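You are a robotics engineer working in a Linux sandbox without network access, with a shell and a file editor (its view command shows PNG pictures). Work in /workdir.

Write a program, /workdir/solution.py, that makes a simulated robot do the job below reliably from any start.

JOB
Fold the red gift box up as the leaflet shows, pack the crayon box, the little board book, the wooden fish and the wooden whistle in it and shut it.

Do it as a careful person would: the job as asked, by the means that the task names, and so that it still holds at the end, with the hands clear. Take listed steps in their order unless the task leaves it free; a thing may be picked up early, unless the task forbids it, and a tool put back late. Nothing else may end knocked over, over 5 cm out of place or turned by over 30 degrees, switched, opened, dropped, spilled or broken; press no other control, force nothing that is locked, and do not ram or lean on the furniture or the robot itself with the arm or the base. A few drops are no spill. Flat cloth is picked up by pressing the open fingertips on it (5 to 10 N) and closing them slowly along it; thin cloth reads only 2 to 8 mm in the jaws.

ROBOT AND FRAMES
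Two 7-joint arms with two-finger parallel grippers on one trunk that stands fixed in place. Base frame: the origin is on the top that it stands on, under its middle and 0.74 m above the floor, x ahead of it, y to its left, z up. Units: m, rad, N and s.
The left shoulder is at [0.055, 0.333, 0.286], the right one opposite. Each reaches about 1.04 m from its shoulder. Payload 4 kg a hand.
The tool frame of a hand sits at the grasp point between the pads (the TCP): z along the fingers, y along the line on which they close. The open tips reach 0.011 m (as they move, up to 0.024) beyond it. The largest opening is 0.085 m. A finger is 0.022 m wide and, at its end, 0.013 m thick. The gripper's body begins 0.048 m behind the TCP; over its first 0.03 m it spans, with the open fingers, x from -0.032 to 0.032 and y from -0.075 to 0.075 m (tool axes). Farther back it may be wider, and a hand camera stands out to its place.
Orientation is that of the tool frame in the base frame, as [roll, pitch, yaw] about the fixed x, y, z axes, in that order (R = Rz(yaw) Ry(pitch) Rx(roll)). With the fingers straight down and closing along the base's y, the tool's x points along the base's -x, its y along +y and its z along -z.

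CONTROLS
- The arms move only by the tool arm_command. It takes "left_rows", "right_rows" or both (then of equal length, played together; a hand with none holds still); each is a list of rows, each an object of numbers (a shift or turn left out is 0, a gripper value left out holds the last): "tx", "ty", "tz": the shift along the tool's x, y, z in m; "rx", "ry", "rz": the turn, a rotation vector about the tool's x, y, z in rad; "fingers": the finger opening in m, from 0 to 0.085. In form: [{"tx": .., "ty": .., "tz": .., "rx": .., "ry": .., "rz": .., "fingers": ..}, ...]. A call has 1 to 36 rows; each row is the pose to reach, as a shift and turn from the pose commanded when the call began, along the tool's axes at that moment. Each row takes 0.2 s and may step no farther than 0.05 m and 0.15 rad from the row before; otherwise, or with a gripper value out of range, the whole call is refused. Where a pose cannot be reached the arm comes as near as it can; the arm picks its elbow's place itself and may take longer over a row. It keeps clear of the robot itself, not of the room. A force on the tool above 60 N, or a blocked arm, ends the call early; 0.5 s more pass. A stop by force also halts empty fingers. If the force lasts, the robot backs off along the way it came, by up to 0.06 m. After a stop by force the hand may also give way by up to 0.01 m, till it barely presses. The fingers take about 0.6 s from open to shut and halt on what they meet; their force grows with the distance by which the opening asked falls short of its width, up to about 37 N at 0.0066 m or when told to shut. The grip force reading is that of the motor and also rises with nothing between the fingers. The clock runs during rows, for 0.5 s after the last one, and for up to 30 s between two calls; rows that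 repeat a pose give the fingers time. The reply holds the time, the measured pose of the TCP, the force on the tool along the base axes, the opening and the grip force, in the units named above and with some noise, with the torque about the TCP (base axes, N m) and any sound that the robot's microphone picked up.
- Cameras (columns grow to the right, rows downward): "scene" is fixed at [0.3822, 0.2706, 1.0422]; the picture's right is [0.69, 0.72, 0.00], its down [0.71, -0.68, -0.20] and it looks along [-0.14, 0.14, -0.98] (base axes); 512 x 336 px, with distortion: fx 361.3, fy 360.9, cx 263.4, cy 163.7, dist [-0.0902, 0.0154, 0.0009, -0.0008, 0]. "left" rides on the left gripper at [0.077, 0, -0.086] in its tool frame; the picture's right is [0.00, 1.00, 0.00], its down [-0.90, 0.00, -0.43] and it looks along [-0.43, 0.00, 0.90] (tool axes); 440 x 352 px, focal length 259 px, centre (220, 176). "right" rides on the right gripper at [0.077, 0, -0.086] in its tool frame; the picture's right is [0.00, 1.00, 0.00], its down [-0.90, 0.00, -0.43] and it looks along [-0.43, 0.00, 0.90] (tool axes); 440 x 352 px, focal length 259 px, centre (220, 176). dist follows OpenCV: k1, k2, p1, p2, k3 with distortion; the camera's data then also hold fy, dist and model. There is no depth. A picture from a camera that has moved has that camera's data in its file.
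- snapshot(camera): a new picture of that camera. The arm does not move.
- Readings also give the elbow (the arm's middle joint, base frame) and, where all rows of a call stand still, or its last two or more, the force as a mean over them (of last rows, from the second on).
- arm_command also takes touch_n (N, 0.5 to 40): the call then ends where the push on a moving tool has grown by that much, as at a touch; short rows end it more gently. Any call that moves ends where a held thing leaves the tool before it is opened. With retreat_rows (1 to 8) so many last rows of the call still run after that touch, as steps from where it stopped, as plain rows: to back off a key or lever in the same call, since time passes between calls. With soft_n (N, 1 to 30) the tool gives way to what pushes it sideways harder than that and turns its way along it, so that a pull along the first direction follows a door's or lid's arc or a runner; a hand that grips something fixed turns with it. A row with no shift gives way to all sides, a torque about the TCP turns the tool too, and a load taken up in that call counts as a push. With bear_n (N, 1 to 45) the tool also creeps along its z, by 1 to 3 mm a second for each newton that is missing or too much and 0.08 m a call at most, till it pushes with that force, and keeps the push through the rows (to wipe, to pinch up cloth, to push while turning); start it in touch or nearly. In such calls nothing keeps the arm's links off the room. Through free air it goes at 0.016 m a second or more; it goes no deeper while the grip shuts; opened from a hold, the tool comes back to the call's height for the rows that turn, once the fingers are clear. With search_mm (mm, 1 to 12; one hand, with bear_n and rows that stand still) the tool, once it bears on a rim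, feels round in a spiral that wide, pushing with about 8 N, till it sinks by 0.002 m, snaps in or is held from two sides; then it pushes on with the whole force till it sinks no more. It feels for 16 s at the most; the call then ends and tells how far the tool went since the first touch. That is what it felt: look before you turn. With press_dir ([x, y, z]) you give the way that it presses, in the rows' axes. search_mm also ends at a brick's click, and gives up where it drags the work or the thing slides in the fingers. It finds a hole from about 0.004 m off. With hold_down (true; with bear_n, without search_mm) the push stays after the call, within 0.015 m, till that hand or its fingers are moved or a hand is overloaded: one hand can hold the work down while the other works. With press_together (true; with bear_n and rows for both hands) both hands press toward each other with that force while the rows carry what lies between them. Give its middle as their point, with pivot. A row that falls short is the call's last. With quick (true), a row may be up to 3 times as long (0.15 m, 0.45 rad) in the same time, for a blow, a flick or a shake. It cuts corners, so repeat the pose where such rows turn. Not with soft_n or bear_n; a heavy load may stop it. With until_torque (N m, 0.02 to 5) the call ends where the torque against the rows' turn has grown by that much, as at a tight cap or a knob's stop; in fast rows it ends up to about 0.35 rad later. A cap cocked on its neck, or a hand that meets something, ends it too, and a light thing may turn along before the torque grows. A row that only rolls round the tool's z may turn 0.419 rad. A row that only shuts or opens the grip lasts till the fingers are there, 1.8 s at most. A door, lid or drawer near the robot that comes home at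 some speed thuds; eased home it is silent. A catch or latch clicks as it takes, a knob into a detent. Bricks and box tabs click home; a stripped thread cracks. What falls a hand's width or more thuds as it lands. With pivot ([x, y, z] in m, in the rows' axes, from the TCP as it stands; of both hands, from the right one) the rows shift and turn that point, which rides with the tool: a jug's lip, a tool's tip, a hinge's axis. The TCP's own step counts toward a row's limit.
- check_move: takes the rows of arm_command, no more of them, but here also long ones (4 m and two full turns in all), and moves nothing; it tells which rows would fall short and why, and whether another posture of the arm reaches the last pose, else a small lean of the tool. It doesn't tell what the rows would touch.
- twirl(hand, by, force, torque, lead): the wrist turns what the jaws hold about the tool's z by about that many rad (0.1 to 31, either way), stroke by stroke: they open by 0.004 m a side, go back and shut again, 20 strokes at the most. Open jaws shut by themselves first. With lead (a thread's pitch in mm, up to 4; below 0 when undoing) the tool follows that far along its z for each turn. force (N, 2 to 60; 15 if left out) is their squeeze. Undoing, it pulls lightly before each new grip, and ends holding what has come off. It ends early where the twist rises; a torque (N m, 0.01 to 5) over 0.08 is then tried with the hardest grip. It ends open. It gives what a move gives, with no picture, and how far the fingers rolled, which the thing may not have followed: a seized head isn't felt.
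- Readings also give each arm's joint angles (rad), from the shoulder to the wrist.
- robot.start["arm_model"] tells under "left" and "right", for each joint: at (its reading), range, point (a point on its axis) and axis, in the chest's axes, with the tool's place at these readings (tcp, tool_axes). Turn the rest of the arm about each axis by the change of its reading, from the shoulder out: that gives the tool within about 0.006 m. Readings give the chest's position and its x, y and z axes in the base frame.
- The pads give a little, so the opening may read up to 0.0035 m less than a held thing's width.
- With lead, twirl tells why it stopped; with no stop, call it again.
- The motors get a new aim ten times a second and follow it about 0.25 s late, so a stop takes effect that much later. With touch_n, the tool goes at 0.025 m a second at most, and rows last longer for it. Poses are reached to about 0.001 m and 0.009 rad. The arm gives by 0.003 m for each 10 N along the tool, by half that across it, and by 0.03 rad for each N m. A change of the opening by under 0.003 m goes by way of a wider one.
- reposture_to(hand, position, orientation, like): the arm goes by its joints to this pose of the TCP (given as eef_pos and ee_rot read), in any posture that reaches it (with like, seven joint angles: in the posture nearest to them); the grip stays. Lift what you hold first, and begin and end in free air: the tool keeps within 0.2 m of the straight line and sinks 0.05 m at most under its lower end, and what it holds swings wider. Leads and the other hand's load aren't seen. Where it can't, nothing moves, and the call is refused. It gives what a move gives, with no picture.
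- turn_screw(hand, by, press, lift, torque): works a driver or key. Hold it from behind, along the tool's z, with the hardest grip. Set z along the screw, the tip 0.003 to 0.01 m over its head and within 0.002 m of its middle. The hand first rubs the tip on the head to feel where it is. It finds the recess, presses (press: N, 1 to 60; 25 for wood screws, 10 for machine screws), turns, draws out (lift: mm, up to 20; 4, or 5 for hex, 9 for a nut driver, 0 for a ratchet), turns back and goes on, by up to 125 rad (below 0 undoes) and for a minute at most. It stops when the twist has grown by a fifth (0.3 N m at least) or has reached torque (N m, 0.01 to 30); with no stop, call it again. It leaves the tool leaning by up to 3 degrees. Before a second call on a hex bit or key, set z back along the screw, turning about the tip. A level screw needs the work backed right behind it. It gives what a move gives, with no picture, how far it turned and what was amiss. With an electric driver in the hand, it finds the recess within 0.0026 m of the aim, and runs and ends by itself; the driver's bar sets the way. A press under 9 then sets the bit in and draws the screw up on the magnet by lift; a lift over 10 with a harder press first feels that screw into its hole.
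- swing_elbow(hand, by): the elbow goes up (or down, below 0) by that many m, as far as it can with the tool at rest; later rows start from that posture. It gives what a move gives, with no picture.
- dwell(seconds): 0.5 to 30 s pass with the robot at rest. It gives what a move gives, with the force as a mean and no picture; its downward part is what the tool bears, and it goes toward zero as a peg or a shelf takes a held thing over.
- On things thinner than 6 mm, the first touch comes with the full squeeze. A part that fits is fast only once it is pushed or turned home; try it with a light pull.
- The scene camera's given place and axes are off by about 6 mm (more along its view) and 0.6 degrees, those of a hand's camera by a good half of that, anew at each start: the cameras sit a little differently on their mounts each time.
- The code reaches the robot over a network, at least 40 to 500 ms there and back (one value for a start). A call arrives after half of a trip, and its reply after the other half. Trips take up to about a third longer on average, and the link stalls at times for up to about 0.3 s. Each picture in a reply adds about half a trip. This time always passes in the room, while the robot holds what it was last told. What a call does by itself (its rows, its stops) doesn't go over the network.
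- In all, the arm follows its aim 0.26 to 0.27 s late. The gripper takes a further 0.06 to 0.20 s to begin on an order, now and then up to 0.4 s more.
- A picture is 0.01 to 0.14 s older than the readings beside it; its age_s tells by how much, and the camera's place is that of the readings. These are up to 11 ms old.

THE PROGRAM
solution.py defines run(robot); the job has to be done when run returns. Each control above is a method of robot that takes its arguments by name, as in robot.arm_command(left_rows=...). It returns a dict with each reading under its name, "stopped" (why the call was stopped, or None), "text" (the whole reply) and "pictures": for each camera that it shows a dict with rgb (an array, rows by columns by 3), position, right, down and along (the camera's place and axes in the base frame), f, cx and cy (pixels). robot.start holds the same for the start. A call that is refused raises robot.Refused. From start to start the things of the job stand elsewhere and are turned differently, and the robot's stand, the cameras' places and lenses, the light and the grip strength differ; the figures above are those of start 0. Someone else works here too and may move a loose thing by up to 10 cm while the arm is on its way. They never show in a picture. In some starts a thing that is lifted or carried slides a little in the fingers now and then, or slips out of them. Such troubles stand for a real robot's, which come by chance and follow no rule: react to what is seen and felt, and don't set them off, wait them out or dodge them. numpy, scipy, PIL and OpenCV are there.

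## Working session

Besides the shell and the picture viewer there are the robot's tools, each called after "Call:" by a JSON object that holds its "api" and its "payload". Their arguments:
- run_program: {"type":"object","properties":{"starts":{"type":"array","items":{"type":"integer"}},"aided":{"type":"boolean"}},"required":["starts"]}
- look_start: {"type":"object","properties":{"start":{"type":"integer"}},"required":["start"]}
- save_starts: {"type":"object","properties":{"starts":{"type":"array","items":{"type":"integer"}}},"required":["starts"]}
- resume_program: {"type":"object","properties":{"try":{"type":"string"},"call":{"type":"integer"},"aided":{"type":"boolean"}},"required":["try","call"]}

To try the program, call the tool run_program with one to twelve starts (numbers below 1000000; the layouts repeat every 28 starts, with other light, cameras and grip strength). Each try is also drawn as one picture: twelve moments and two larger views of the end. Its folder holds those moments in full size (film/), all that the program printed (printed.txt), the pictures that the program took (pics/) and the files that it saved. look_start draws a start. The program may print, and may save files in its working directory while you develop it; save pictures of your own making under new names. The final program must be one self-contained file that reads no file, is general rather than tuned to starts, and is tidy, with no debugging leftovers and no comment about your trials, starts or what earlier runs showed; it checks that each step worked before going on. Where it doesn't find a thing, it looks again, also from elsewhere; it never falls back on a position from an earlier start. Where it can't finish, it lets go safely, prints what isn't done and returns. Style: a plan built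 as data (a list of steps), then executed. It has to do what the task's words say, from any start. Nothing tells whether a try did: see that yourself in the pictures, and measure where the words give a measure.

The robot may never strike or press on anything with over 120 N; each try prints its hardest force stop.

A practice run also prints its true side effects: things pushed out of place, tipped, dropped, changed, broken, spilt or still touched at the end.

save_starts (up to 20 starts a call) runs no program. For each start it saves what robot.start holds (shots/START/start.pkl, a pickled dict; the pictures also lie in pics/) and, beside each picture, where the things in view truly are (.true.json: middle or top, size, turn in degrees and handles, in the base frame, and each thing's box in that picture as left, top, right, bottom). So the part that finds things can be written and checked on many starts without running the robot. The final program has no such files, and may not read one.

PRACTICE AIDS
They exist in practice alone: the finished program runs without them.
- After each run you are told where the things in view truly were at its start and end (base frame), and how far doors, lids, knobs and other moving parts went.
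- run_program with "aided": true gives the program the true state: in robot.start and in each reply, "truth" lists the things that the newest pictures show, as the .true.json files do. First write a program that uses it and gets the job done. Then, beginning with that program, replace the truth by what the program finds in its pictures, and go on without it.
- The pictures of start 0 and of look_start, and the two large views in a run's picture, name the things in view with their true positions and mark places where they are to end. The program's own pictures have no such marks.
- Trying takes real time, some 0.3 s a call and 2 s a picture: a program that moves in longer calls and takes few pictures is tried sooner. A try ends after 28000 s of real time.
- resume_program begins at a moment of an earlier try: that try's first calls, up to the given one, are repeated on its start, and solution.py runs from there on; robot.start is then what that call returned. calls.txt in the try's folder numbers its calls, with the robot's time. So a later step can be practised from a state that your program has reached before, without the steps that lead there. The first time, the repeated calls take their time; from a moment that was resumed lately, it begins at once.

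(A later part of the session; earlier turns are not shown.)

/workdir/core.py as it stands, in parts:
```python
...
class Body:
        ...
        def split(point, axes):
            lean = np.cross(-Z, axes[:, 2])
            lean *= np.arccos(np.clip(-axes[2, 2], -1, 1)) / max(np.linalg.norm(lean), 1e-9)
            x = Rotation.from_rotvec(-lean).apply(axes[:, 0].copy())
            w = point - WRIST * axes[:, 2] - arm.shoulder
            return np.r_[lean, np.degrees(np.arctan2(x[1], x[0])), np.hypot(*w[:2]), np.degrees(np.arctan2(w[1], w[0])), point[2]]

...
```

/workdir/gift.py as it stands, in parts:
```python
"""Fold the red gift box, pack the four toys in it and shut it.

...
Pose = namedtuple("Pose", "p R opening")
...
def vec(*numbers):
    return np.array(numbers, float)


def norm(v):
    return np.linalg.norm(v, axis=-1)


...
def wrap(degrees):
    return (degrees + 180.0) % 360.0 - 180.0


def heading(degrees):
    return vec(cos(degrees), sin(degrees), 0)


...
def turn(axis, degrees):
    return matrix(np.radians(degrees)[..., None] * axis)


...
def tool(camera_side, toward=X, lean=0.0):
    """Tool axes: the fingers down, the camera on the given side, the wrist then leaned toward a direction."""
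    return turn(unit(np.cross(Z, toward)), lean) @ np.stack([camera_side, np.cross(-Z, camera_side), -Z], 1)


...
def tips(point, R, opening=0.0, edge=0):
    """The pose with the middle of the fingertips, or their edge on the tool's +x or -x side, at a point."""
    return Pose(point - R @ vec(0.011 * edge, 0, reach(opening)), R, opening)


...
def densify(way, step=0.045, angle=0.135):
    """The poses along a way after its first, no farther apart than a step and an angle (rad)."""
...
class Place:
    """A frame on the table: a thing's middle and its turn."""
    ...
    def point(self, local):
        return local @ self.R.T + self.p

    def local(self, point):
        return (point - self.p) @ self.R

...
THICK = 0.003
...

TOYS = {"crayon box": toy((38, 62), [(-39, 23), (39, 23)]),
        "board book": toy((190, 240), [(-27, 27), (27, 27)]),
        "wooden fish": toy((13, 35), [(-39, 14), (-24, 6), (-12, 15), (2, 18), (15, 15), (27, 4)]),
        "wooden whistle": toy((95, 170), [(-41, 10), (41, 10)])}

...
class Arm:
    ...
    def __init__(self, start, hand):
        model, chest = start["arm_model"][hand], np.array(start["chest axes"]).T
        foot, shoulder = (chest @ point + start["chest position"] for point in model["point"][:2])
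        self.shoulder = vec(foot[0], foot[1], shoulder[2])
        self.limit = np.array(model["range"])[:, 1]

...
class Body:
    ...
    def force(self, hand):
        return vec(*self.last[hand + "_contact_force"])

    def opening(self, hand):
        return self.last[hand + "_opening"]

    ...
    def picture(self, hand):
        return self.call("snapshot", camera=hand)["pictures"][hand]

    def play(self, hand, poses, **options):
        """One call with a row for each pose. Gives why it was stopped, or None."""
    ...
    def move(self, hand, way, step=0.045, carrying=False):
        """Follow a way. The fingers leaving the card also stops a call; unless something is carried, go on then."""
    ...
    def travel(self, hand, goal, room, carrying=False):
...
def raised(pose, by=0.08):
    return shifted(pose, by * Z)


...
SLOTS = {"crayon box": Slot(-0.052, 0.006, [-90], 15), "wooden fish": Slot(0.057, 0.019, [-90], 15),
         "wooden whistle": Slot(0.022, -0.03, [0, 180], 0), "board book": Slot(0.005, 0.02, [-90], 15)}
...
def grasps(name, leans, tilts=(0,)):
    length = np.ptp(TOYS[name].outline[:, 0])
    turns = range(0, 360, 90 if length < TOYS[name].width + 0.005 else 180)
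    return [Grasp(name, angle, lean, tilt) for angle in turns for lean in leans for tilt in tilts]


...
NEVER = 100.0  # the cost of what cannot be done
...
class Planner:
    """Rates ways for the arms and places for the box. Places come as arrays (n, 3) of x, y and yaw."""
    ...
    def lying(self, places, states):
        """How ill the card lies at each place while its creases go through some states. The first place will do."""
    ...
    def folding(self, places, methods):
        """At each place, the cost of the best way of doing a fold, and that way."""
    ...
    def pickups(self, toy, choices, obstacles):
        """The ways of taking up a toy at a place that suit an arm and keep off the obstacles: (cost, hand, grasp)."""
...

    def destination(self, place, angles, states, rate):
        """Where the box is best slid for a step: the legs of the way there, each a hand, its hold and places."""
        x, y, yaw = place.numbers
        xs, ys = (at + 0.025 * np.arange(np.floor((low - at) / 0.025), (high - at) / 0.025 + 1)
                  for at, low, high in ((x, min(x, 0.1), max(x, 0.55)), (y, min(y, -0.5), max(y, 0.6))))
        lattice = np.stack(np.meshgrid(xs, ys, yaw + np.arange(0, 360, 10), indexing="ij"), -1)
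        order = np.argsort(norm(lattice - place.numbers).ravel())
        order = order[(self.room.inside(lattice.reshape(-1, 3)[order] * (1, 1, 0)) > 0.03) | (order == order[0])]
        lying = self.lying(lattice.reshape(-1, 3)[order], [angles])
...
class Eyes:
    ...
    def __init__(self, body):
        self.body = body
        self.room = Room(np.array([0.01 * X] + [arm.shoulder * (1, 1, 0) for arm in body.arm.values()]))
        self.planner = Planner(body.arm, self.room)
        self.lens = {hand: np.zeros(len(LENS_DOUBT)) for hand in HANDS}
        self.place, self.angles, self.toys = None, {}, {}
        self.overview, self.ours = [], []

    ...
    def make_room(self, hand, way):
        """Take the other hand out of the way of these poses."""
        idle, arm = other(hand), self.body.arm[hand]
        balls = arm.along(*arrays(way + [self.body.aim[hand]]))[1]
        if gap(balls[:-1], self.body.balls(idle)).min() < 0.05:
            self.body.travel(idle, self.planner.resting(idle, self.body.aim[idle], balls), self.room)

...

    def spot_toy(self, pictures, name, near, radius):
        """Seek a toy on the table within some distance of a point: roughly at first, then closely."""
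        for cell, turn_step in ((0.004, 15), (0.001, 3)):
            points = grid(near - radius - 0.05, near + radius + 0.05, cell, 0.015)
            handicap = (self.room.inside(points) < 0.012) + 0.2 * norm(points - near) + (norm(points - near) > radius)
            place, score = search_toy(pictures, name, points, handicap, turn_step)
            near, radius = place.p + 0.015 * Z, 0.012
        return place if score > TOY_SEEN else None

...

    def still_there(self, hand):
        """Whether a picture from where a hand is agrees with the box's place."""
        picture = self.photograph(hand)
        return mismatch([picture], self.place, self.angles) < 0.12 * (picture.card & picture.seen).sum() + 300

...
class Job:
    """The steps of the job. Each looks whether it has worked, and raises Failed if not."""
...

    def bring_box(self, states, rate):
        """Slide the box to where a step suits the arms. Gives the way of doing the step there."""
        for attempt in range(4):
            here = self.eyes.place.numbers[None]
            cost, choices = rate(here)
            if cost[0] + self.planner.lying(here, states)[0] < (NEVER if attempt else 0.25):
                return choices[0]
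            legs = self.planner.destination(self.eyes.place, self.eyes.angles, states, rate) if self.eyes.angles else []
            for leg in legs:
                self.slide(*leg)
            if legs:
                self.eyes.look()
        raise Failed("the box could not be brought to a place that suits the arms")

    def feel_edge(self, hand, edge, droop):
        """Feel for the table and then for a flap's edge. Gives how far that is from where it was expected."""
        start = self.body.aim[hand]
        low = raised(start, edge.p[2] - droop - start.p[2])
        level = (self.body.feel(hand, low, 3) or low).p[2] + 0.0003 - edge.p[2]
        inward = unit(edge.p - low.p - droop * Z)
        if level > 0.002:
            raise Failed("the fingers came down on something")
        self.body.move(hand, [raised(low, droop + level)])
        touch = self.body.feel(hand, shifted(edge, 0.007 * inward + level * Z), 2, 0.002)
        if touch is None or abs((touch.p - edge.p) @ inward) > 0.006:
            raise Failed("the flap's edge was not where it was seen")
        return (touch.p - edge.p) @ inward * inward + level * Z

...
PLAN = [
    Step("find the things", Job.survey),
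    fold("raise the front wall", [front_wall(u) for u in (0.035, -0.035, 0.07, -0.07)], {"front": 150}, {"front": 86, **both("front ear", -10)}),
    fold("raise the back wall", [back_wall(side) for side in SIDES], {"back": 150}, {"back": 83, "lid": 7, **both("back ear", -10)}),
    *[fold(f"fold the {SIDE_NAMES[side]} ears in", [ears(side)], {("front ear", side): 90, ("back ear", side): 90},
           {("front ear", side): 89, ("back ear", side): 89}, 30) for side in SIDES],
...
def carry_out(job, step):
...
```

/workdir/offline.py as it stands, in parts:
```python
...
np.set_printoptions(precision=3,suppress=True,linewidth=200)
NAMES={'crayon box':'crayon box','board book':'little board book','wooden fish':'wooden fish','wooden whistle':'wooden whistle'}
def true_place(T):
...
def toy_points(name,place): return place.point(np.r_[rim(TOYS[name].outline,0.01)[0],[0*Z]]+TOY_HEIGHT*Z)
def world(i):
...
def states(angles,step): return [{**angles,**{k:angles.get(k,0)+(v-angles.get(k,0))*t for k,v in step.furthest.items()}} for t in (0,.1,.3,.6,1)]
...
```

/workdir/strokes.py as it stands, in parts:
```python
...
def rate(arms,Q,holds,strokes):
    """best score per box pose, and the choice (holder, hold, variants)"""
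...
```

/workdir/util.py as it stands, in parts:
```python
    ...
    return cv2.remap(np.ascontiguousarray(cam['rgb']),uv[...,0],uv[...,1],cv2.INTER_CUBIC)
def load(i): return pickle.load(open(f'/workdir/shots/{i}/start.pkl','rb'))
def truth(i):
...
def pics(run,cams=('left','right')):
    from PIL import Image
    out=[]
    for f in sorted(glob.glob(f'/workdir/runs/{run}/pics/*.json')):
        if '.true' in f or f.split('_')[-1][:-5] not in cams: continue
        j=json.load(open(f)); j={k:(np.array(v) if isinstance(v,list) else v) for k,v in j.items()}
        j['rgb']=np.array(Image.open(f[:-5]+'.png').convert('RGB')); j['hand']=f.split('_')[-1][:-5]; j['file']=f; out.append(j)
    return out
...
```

```bash
cd /workdir && cat > harness.py <<'E'
"""dev wrapper: logs to log.txt in the run folder, saves state_<step>.pkl for resuming"""
import sys,time,pickle,traceback,builtins
sys.path.insert(0,'/workdir')
import gift as G
from gift import *
np.set_printoptions(precision=4,suppress=True,linewidth=220)
NAMES={'crayon box':'crayon box','board book':'little board book','wooden fish':'wooden fish','wooden whistle':'wooden whistle'}
LOG=None; SPY=None
def log(*a):
    LOG.write(f'[{SPY.n}] '+' '.join(str(x) for x in a)+'\n'); LOG.flush()
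def short(k): return ''.join(w[0] for w in k.split()) if isinstance(k,str) else ('r' if k[1]>0 else 'l')+''.join(w[0] for w in k[0].split())
def angs(A): return ' '.join(f'{short(k)}={v:.0f}' for k,v in A.items() if abs(v)>2.5)
class Spy:
    def __init__(s,robot,n=0):
        s.r=robot; s.start=robot.start; s.Refused=robot.Refused; s.n=n; s.T={}; s.note(robot.start); s.npic=0
    def note(s,r):
        for t in (r.get('truth') or []): s.T[t['name'].replace('red gift box ','')]=t
    def __getattr__(s,name):
        def f(**k):
            r=getattr(s.r,name)(**k); s.n+=1; s.note(r)
            if name=='snapshot': s.npic+=1
            if r.get('stopped') and 'touch_n' not in k: log('   STOP',r['stopped'][:110])
            for l in r['text'].split('\n'):
                if 'short' in l: log('   SHORT',l[:220])
                if 'heard' in l: log('   SOUND',l[:100])
            return r
        return f
    def place(s,near=None):
        if 'red gift box' not in s.T: return None
        b=s.T['red gift box']; y=b['yaw']
        if near is not None and abs(wrap(y-near.numbers[2]))>90: y+=180
        return Place(*b['centre'][:2],y)
    def now(s): return ' '.join(''.join(w[0] for w in n.split())+'=%d'%round(t['now']) for n,t in s.T.items() if 'now' in t and abs(t['now'])>2.5)
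    def err(s,P):
        T=s.place(P)
        return '' if T is None else 'err(u,v,yaw) %.1f %.1f %.1f'%(*(1000*T.local(P.p)[:2]),wrap(P.numbers[2]-T.numbers[2]))
def after(cls,name,say):
    f=getattr(cls,name)
    def g(self,*a,**k):
        t=time.process_time(); r=f(self,*a,**k); m=say(self,r,*a)
        if m is not None: log(' ',name,m,'(%.1fs)'%(time.process_time()-t))
        return r
    setattr(cls,name,g)
def toyerr(name,P):
    t=SPY.T.get(NAMES[name])
    if P is None: return f'{name} none'
    return f'{name} {P.numbers}'+('' if t is None else ' err %.1f %.1f yaw %.0f'%(*(1000*P.local(vec(*t['centre']))[:2]),wrap(2*(P.numbers[2]-t['yaw']))/2))
def hook():
    G.print=lambda *a: (log('PRINT',*a),builtins.print(*a))
    after(Eyes,'look',lambda e,r,*a: f'{e.place.numbers} {SPY.err(e.place)} | {angs(r)} | TRUE {SPY.now()}')
    after(Eyes,'survey',lambda e,r: f'{e.place.numbers} {SPY.err(e.place)} sides {[(round(float(np.degrees(np.arctan2(o[1],o[0])))),round(float(d),3)) for o,d in e.room.sides]}')
    after(Eyes,'spot_toy',lambda e,r,p,name,*a: toyerr(name,r)+' scores %s'%np.round(SCORES[-2:],2))
    after(Eyes,'still_there',lambda e,r,h: f'{r} {MIS[-1]}')
    after(Planner,'destination',lambda p,r,*a: ' ; '.join(f'{h} {len(pl)} -> {pl[-1].numbers}' for h,_,pl in r))
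    after(Job,'feel_edge',lambda j,r,*a: 1000*r)
    after(Job,'nip',lambda j,r,h: f'{h} {j.body.opening(h):.4f}')
    def chosen(j,r,states,rate):
        here=j.eyes.place.numbers[None]
        return f'{here[0]} {r[0]} cost {rate(here)[0][0]:.2f} lying {j.planner.lying(here,states)[0]:.2f}'
    after(Job,'bring_box',chosen)
    st,mm,fc=G.search_toy,G.mismatch,G.fit_card
    def search_toy(*a,**k):
        r=st(*a,**k); SCORES.append(r[1]); return r
    def mismatch(*a):
        r=mm(*a); MIS.append(int(r)); return r
    def fit(p,pl,A,*a,**k):
        r=fc(p,pl,A,*a,**k); log('      fit q=%.2f mis=%d'%(r[2],mm(p,*r[:2])),r[0].numbers,angs(r[1])); return r
    G.search_toy,G.mismatch,G.fit_card=search_toy,mismatch,fit
SCORES=[];MIS=[]
KEEP=('lens','place','angles','toys','overview','ours')
def save(job,name):
    e=job.eyes; pickle.dump(({k:getattr(e,k) for k in KEEP},e.room.__dict__,job.body.aim,SPY.n,SPY.T),open(name,'wb'))
def restore(job,path):
    d,room,aim,n,T=pickle.load(open(path,'rb')); job.eyes.__dict__.update(d); job.room.__dict__.update(room); job.body.aim=aim; SPY.n=n; SPY.T={**T,**SPY.T}
def begin(robot,state=None):
    global LOG,SPY
    LOG=open('log.txt','w'); SPY=Spy(robot); hook()
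    if state and 'arm_model' not in robot.start:
        SPY.start=dict(pickle.load(open('/workdir/shots/0/start.pkl','rb')),**robot.start)
    job=Job(SPY)
    if state: restore(job,'/workdir/runs/'+state)
    return job,SPY
def steps(job,first=0,last=99):
    for k,step in list(enumerate(G.PLAN))[first:last+1]:
        t=time.process_time(); log('STEP',k,step.name)
        try: ok=G.carry_out(job,step)
        except Exception: log(traceback.format_exc()); raise
        log('END',k,ok,'cpu %.0f'%(time.process_time()-t),'pics',SPY.npic,'t %.0f'%job.body.last['time_s'])
        if not ok: print('FAILED at',k,step.name); return False
        save(job,f'state_{k}.pkl')
    return True
E
cat > solution.py <<'E'
import sys; sys.path.insert(0,'/workdir')
from harness import *
def run(robot):
    job,spy=begin(robot); steps(job,0,0)
    b=job.body; P=job.eyes.place
    def drag(hand,at,cam,d,yaw,N,step,opening=0.08):
        P=spy.place(job.eyes.place); job.eyes.place=P
        pose=P.pose(tips(vec(*at,THICK),tool(heading(cam)),opening))
        job.eyes.make_room(hand,[pose]); b.travel(hand,raised(pose,0.03),job.room); b.move(hand,[raised(pose,0.003)])
        b.play(hand,[b.aim[hand]]*3,bear_n=N); a=b.aim[hand]
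        end=Pose(a.p+vec(*d,0),turn(Z,yaw)@a.R,a.opening)
        st=b.play(hand,densify([a,end],step,step*6),bear_n=N); f=b.force(hand)
        b.move(hand,[raised(b.aim[hand],0.05)]); b.picture('scene'); Q=spy.place(P)
        m=Q.point(vec(*at,0))-P.point(vec(*at,0))
        print(f'N={N} step={step} cmd {d} {yaw} -> {m[:2]} {wrap(Q.numbers[2]-P.numbers[2]):.0f} F {f} {st} {spy.now()}')
    for N,step,sg in ((10,.01,1),(25,.01,-1),(25,.03,1),(38,.01,-1),(25,.003,1)):
        drag('left',(0,0.04),150,(sg*0.06,0),0,N,step)
    for N,step,sg in ((10,.01,1),(25,.01,-1),(25,.02,1)):
        drag('left',(0,0.04),150,(0,0),sg*40,N,step)
    drag('left',(0,0.04),150,(0.04,0.04),-40,25,.01)
E
python - <<'E'
import sys; sys.path.insert(0,'/workdir')
import harness
E
```

```text
(no output)
```

Call:
{"api": "run_program", "payload": {"starts": [14], "aided": true}}

```text
start 14: the program ran to its end; ended at 179 s after 96 calls; force stops 1, the hardest at 60 N; side effects: none; picture: runs/045_start14/film.png
truly, at the start (base frame, m): red gift box middle [0.156, -0.137, 0.002], turned -117.0 degrees; crayon box middle [0.015, 0.178, 0.009], turned -2.0 degrees; red gift box inside top [0.159, -0.139, 0.003], turned -117.0 degrees; little board book middle [0.301, 0.404, 0.009], turned -129.0 degrees; wooden fish middle [0.144, 0.236, 0.009], turned 68.0 degrees; wooden whistle middle [0.163, 0.343, 0.009], turned -71.0 degrees; red gift box left inner wall middle [0.245, 0.034, 0.002], turned to 0.0 degrees (shut 90.0, open 0.0); red gift box left back ear middle [0.289, -0.07, 0.002], turned to 0.0 degrees (shut 90.0, open 0.0); red gift box left wall top middle [0.23, 0.005, 0.002], turned to 0.0 degrees (shut 90.0, open 0.0); red gift box left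 lid wing middle [0.363, -0.122, 0.002], turned to 0.0 degrees (shut 90.0, open 0.0); red gift box left outer wall middle [0.215, -0.024, 0.002], turned to -0.0 degrees (shut 90.0, open 0.0); red gift box left front ear middle [0.134, 0.01, 0.002], turned to -0.0 degrees (shut 90.0, open 0.0); red gift box back wall middle [0.234, -0.178, 0.002], turned to -0.0 degrees (shut 90.0, open 0.0); red gift box lid middle [0.311, -0.218, 0.002], turned to -0.0 degrees (shut 90.0, open 0.0); red gift box tuck flap middle [0.385, -0.257, 0.002], turned to -0.0 degrees (shut 90.0, open 0.0); red gift box front wall middle [0.077, -0.097, 0.002], turned to 0.0 degrees (shut 90.0, open 0.0)
truly, at the end (base frame, m): red gift box middle [0.146, -0.113, 0.002], turned -122.0 degrees; crayon box middle [0.015, 0.178, 0.009], turned -2.0 degrees; red gift box inside top [0.15, -0.115, 0.003], turned -122.0 degrees; little board book middle [0.301, 0.404, 0.009], turned -129.0 degrees; wooden fish middle [0.144, 0.236, 0.009], turned 68.0 degrees; wooden whistle middle [0.163, 0.343, 0.009], turned -71.0 degrees; red gift box back wall middle [0.222, -0.16, 0.002], turned to 0.0 degrees (shut 90.0, open 0.0); red gift box left back ear middle [0.284, -0.056, 0.002], turned to 1.1 degrees (shut 90.0, open 0.0); red gift box left outer wall middle [0.213, -0.004, 0.002], turned to 0.1 degrees (shut 90.0, open 0.0); red gift box lid middle [0.296, -0.205, 0.002], turned to 0.0 degrees (shut 90.0, open 0.0); red gift box front wall middle [0.071, -0.067, 0.002], turned to 0.3 degrees (shut 90.0, open 0.0); red gift box left wall top middle [0.23, 0.024, 0.002], turned to -0.1 degrees (shut 90.0, open 0.0); red gift box right back ear middle [0.157, -0.262, 0.002], turned to 1.3 degrees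 (shut 90.0, open 0.0); red gift box left lid wing middle [0.354, -0.113, 0.002], turned to 1.0 degrees (shut 90.0, open 0.0); red gift box right outer wall middle [0.079, -0.222, 0.002], turned to 0.5 degrees (shut 90.0, open 0.0); red gift box left front ear middle [0.135, 0.035, 0.002], turned to 0.5 degrees (shut 90.0, open 0.0)
truly, parts that move: red gift box left inner wall turns from 90 (shut) to 0 (open) degrees: 0 at the start, 0 to 0 on the way, 0 at the end; red gift box left back ear turns from 90 (shut) to 0 (open) degrees: 0 at the start, 0 to 1.3 on the way, 1.1 at the end; red gift box left wall top turns from 90 (shut) to 0 (open) degrees: 0 at the start, -0.1 to 0 on the way, -0.1 at the end; red gift box left lid wing turns from 90 (shut) to 0 (open) degrees: 0 at the start, 0 to 1 on the way, 1 at the end; red gift box left outer wall turns from 90 (shut) to 0 (open) degrees: -0 at the start, -0 to 0.5 on the way, 0.1 at the end; red gift box left front ear turns from 90 (shut) to 0 (open) degrees: -0 at the start, -0 to 0.7 on the way, 0.5 at the end; red gift box back wall turns from 90 (shut) to 0 (open) degrees: -0 at the start, -0 to 0.1 on the way, 0 at the end; red gift box lid turns from 90 (shut) to 0 (open) degrees: -0 at the start, -0.1 to 0.1 on the way, 0 at the end
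N=10 step=0.01 cmd (0.06, 0) 0 -> [ 0.0137 -0.0006] -1 F [ 0.2 -0.5  1.8] stopped in row 4 (left hand): the held thing left the tool; the commanded pose is now the measured one 
N=25 step=0.01 cmd (-0.06, 0) 0 -> [-0.0463 -0.0016] -1 F [ 5.9 -1.3 14.5] None 
N=25 step=0.03 cmd (0.06, 0) 0 -> [0.01  0.001] 0 F [-1.3  0.5  5.8] stopped in row 2 (left hand): the force on the tool passed its limit at 60 N (the readings are from after the stop); the commanded pose is now the measured one 
N=38 step=0.01 cmd (-0.06, 0) 0 -> [-0.0377 -0.0014] 1 F [2.2 0.5 8.8] None 
N=25 step=0.003 cmd (0.06, 0) 0 -> [ 0.032 -0.004] 0 F [-4.   0.8 14.9] None 
N=10 step=0.01 cmd (0, 0) 40 -> [-0.0007  0.0026] 1 F [ 1.1 -2.   9.6] None 
N=25 step=0.01 cmd (0, 0) -40 -> [0.0007 0.0004] -1 F [ 2.1 -1.  22.1] None 
N=25 step=0.02 cmd (0, 0) 40 -> [0.    0.002] 0 F [ 0.6 -0.9 21. ] None 
N=25 step=0.01 cmd (0.04, 0.04) -40 -> [0.0166 0.0226] -4 F [-3.1 -2.1 10.9] None
```

```bash
cd /workdir
cat runs/045_start14/log.txt | cut -c1-200
cat > t2.py <<'E'
from offline import *
for i in (0,3,6,9,10,11,13,14,20,21,26,27):
    s,arm,room,place,toys=world(i); pl=Planner(arm,room); t=time.time()
    d=np.array([(x,y,0) for x in np.arange(-.06,.181,.03) for y in np.arange(-.24,.241,.03)]); d=d[np.argsort(norm(d))]
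    Q=place.numbers+d; ly=pl.lying(Q,states({},PLAN[1])); ok=ly<NEVER; Q,d,ly=Q[ok],d[ok],ly[ok]
    c,_=pl.folding(Q,[PLAN[1].methods[k] for k in (2,3)]); tot=c+ly
    k=np.argsort(tot+3*norm(d))[:3]
    print(i,place.numbers,[(tuple(np.round(d[j,:2],2).tolist()),round(float(c[j]),2),round(float(ly[j]),2)) for j in k],'%.0fs'%(time.time()-t))
E
sed -i 's/PLAN\[0\]/PLAN[1]/g' offline.py; python t2.py
```

```text
[0] STEP 0 find the things
[22]       fit q=0.66 mis=9613 [   0.1528   -0.1332 -118.0041] 
[22]       fit q=0.98 mis=3918 [   0.1554   -0.1371 -117.4914] 
[22]   spot_toy crayon box [  0.0284   0.1879 177.    ] err 12.8 10.6 yaw -1 scores [0.46 0.47] (2.1s)
[22]   spot_toy board book [ 0.3014  0.4069 54.    ] err -2.6 -1.4 yaw 3 scores [0.49 0.59] (2.2s)
[22]   spot_toy wooden fish [ 0.1474  0.2419 78.    ] err -6.5 2.1 yaw 10 scores [0.61 0.58] (2.3s)
[22]   spot_toy wooden whistle [  0.1654   0.3459 111.    ] err -1.9 3.3 yaw 2 scores [0.59 0.67] (2.3s)
[34]       fit q=0.98 mis=9013 [   0.1563   -0.1375 -117.3303] 
[34]   survey [   0.1563   -0.1375 -117.3303] err(u,v,yaw) 0.4 0.5 -0.3 sides [(179, 0.329), (-1, 0.371), (89, 0.503)] (24.1s)
[34] END 0 True cpu 24 pics 14 t 81
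[39]    STOP stopped in row 4 (left hand): the held thing left the tool; the commanded pose is now the measured one
[46]    STOP stopped in row 2 (left hand): the held thing left the tool; the commanded pose is now the measured one
[52]    STOP stopped in row 2 (left hand): the force on the tool passed its limit at 60 N (the readings are from after the 
[59]    STOP stopped in row 2 (left hand): the held thing left the tool; the commanded pose is now the measured one
[66]    STOP stopped in row 2 (left hand): the held thing left the tool; the commanded pose is now the measured one
[73]    STOP stopped in row 2 (left hand): the held thing left the tool; the commanded pose is now the measured one
[80]    STOP stopped in row 2 (left hand): the held thing left the tool; the commanded pose is now the measured one
[87]    STOP stopped in row 2 (left hand): the held thing left the tool; the commanded pose is now the measured one
[94]    STOP stopped in row 2 (left hand): the held thing left the tool; the commanded pose is now the measured one
0 [ 0.251  0.256 70.   ] [((0.03, -0.03), 0.1, 0.04), ((0.03, -0.06), 0.05, 0.04), ((0.0, -0.06), 0.12, 0.0)] 2s
3 [ 0.259  0.295 60.   ] [((0.06, -0.06), 0.08, 0.12), ((0.0, -0.12), 0.11, 0.0), ((0.06, -0.09), 0.07, 0.12)] 1s
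6 [ 0.205 -0.218 78.   ] [((-0.03, -0.03), 1.12, 0.0), ((-0.06, 0.0), 1.56, 0.18), ((-0.03, -0.06), 1.69, 0.04)] 1s
9 [ 0.314  0.353 67.   ] [((0.0, -0.09), 0.11, 0.0), ((0.03, -0.09), 0.06, 0.05), ((0.0, -0.12), 0.04, 0.0)] 1s
10 [ 0.215  0.261 79.   ] [((0.0, -0.06), 0.24, 0.0), ((0.0, -0.09), 0.16, 0.0), ((0.0, -0.12), 0.14, 0.0)] 2s
11 [ 0.241  0.261 72.   ] [((0.03, -0.06), 0.08, 0.0), ((0.03, -0.03), 0.15, 0.0), ((0.06, -0.03), 0.05, 0.05)] 2s
13 [ 0.237  0.236 72.   ] [((0.0, -0.03), 0.18, 0.02), ((0.0, -0.06), 0.11, 0.02), ((0.0, -0.09), 0.08, 0.02)] 1s
14 [   0.156   -0.137 -117.   ] [((0.06, 0.09), 0.11, 0.25), ((0.06, 0.06), 0.31, 0.25), ((0.06, 0.12), 0.07, 0.35)] 1s
20 [   0.182   -0.143 -167.   ] [((0.06, -0.06), 0.6, 0.19), ((0.06, -0.03), 0.71, 0.19), ((0.03, -0.03), 0.88, 0.13)] 2s
21 [ 0.236  0.277 59.   ] [((0.0, -0.12), 0.22, 0.07), ((0.03, -0.09), 0.26, 0.13), ((0.03, -0.15), 0.09, 0.13)] 1s
26 [ 0.162  0.135 28.   ] [((0.0, 0.15), 0.58, 0.01), ((0.0, 0.18), 0.44, 0.25), ((0.0, 0.12), 0.71, 0.27)] 1s
27 [ 0.174 -0.157  9.   ] [((0.09, -0.24), 0.26, 0.22), ((0.09, -0.21), 0.34, 0.22), ((0.09, -0.18), 0.43, 0.22)] 2s
```

```bash
cd /workdir && cat > t3.py <<'E'
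from offline import *
for i in range(28):
    s,arm,room,place,toys=world(i); pl=Planner(arm,room); out=[]
    for n,P in toys.items():
        ob=cKDTree(np.concatenate([[9*Z]]+[toy_points(m,Q) for m,Q in toys.items() if m!=n]))
        o=pl.pickups(P,grasps(n,[SLOTS[n].lean]),ob); c=min([x[0] for x in o],default=100)
        if c>0.4:
            w=pl.pickups(P,grasps(n,(-35,-20,0,20,35),(-30,-15,0,15,30)),ob); b=min(w,key=lambda x:x[0]) if w else None
            out.append(f"{n.split()[1]} {P.numbers[:2].round(2)} {c:.1f} -> "+(f"{b[0]:.1f} {b[1]} l{b[2].lean} t{b[2].tilt}" if b else 'NONE'))
    print(i,len(toys),' | '.join(out))
E
python t3.py
```

```text
0 4 whistle [0.14 0.64] 0.5 -> 0.0 left l20 t0
1 4 box [0.23 0.3 ] 0.8 -> 0.0 right l0 t0 | fish [0.13 0.25] 100.0 -> 0.7 right l35 t30 | whistle [0.11 0.04] 1.1 -> 0.2 right l20 t0
2 2 
3 4 
4 3 box [0.04 0.56] 0.4 -> 0.0 left l35 t0
5 4 
6 4 book [ 0.39 -0.26] 0.6 -> 0.2 left l20 t15 | whistle [ 0.38 -0.4 ] 0.4 -> 0.1 right l-20 t0
7 2 whistle [0.   0.11] 100.0 -> 0.8 right l35 t-30
8 4 
9 4 
10 4 book [0.01 0.49] 100.0 -> 0.1 left l35 t0 | whistle [0.11 0.57] 100.0 -> 0.0 left l35 t0
11 4 
12 4 
13 4 book [0.1  0.56] 0.5 -> 0.0 left l35 t0 | fish [-0.01  0.46] 100.0 -> 0.3 left l35 t-30 | whistle [0.23 0.57] 0.7 -> 0.0 left l35 t0
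14 4 box [0.02 0.18] 0.7 -> 0.1 right l35 t15 | fish [0.14 0.24] 0.8 -> 0.3 right l0 t30 | whistle [0.16 0.34] 100.0 -> 0.7 right l35 t-30
15 4 whistle [0.29 0.55] 0.5 -> 0.0 left l20 t0
16 4 
17 4 whistle [0.28 0.52] 0.7 -> 0.0 left l20 t0
18 4 fish [0.13 0.23] 100.0 -> 0.4 right l20 t30 | whistle [0.16 0.45] 100.0 -> 0.2 left l35 t0
19 4 book [0.03 0.24] 100.0 -> 0.5 right l35 t-30 | fish [0.16 0.35] 100.0 -> 0.5 right l-35 t15
20 4 book [0.05 0.22] 100.0 -> 0.2 right l35 t-15
21 4 
22 3 box [0.28 0.28] 100.0 -> 0.0 right l0 t0 | fish [0.03 0.21] 100.0 -> 0.2 right l35 t-15
23 4 
24 4 whistle [-0.    0.18] 100.0 -> 0.2 right l35 t15
25 3 box [0.05 0.14] 0.6 -> 0.2 right l-20 t15
26 4 box [ 0.03 -0.12] 0.9 -> 0.1 left l35 t-15 | whistle [ 0.32 -0.02] 0.7 -> 0.0 left l35 t0
27 4 fish [0.24 0.32] 100.0 -> 0.0 right l0 t0 | whistle [0.04 0.18] 100.0 -> 0.3 right l20 t30
```

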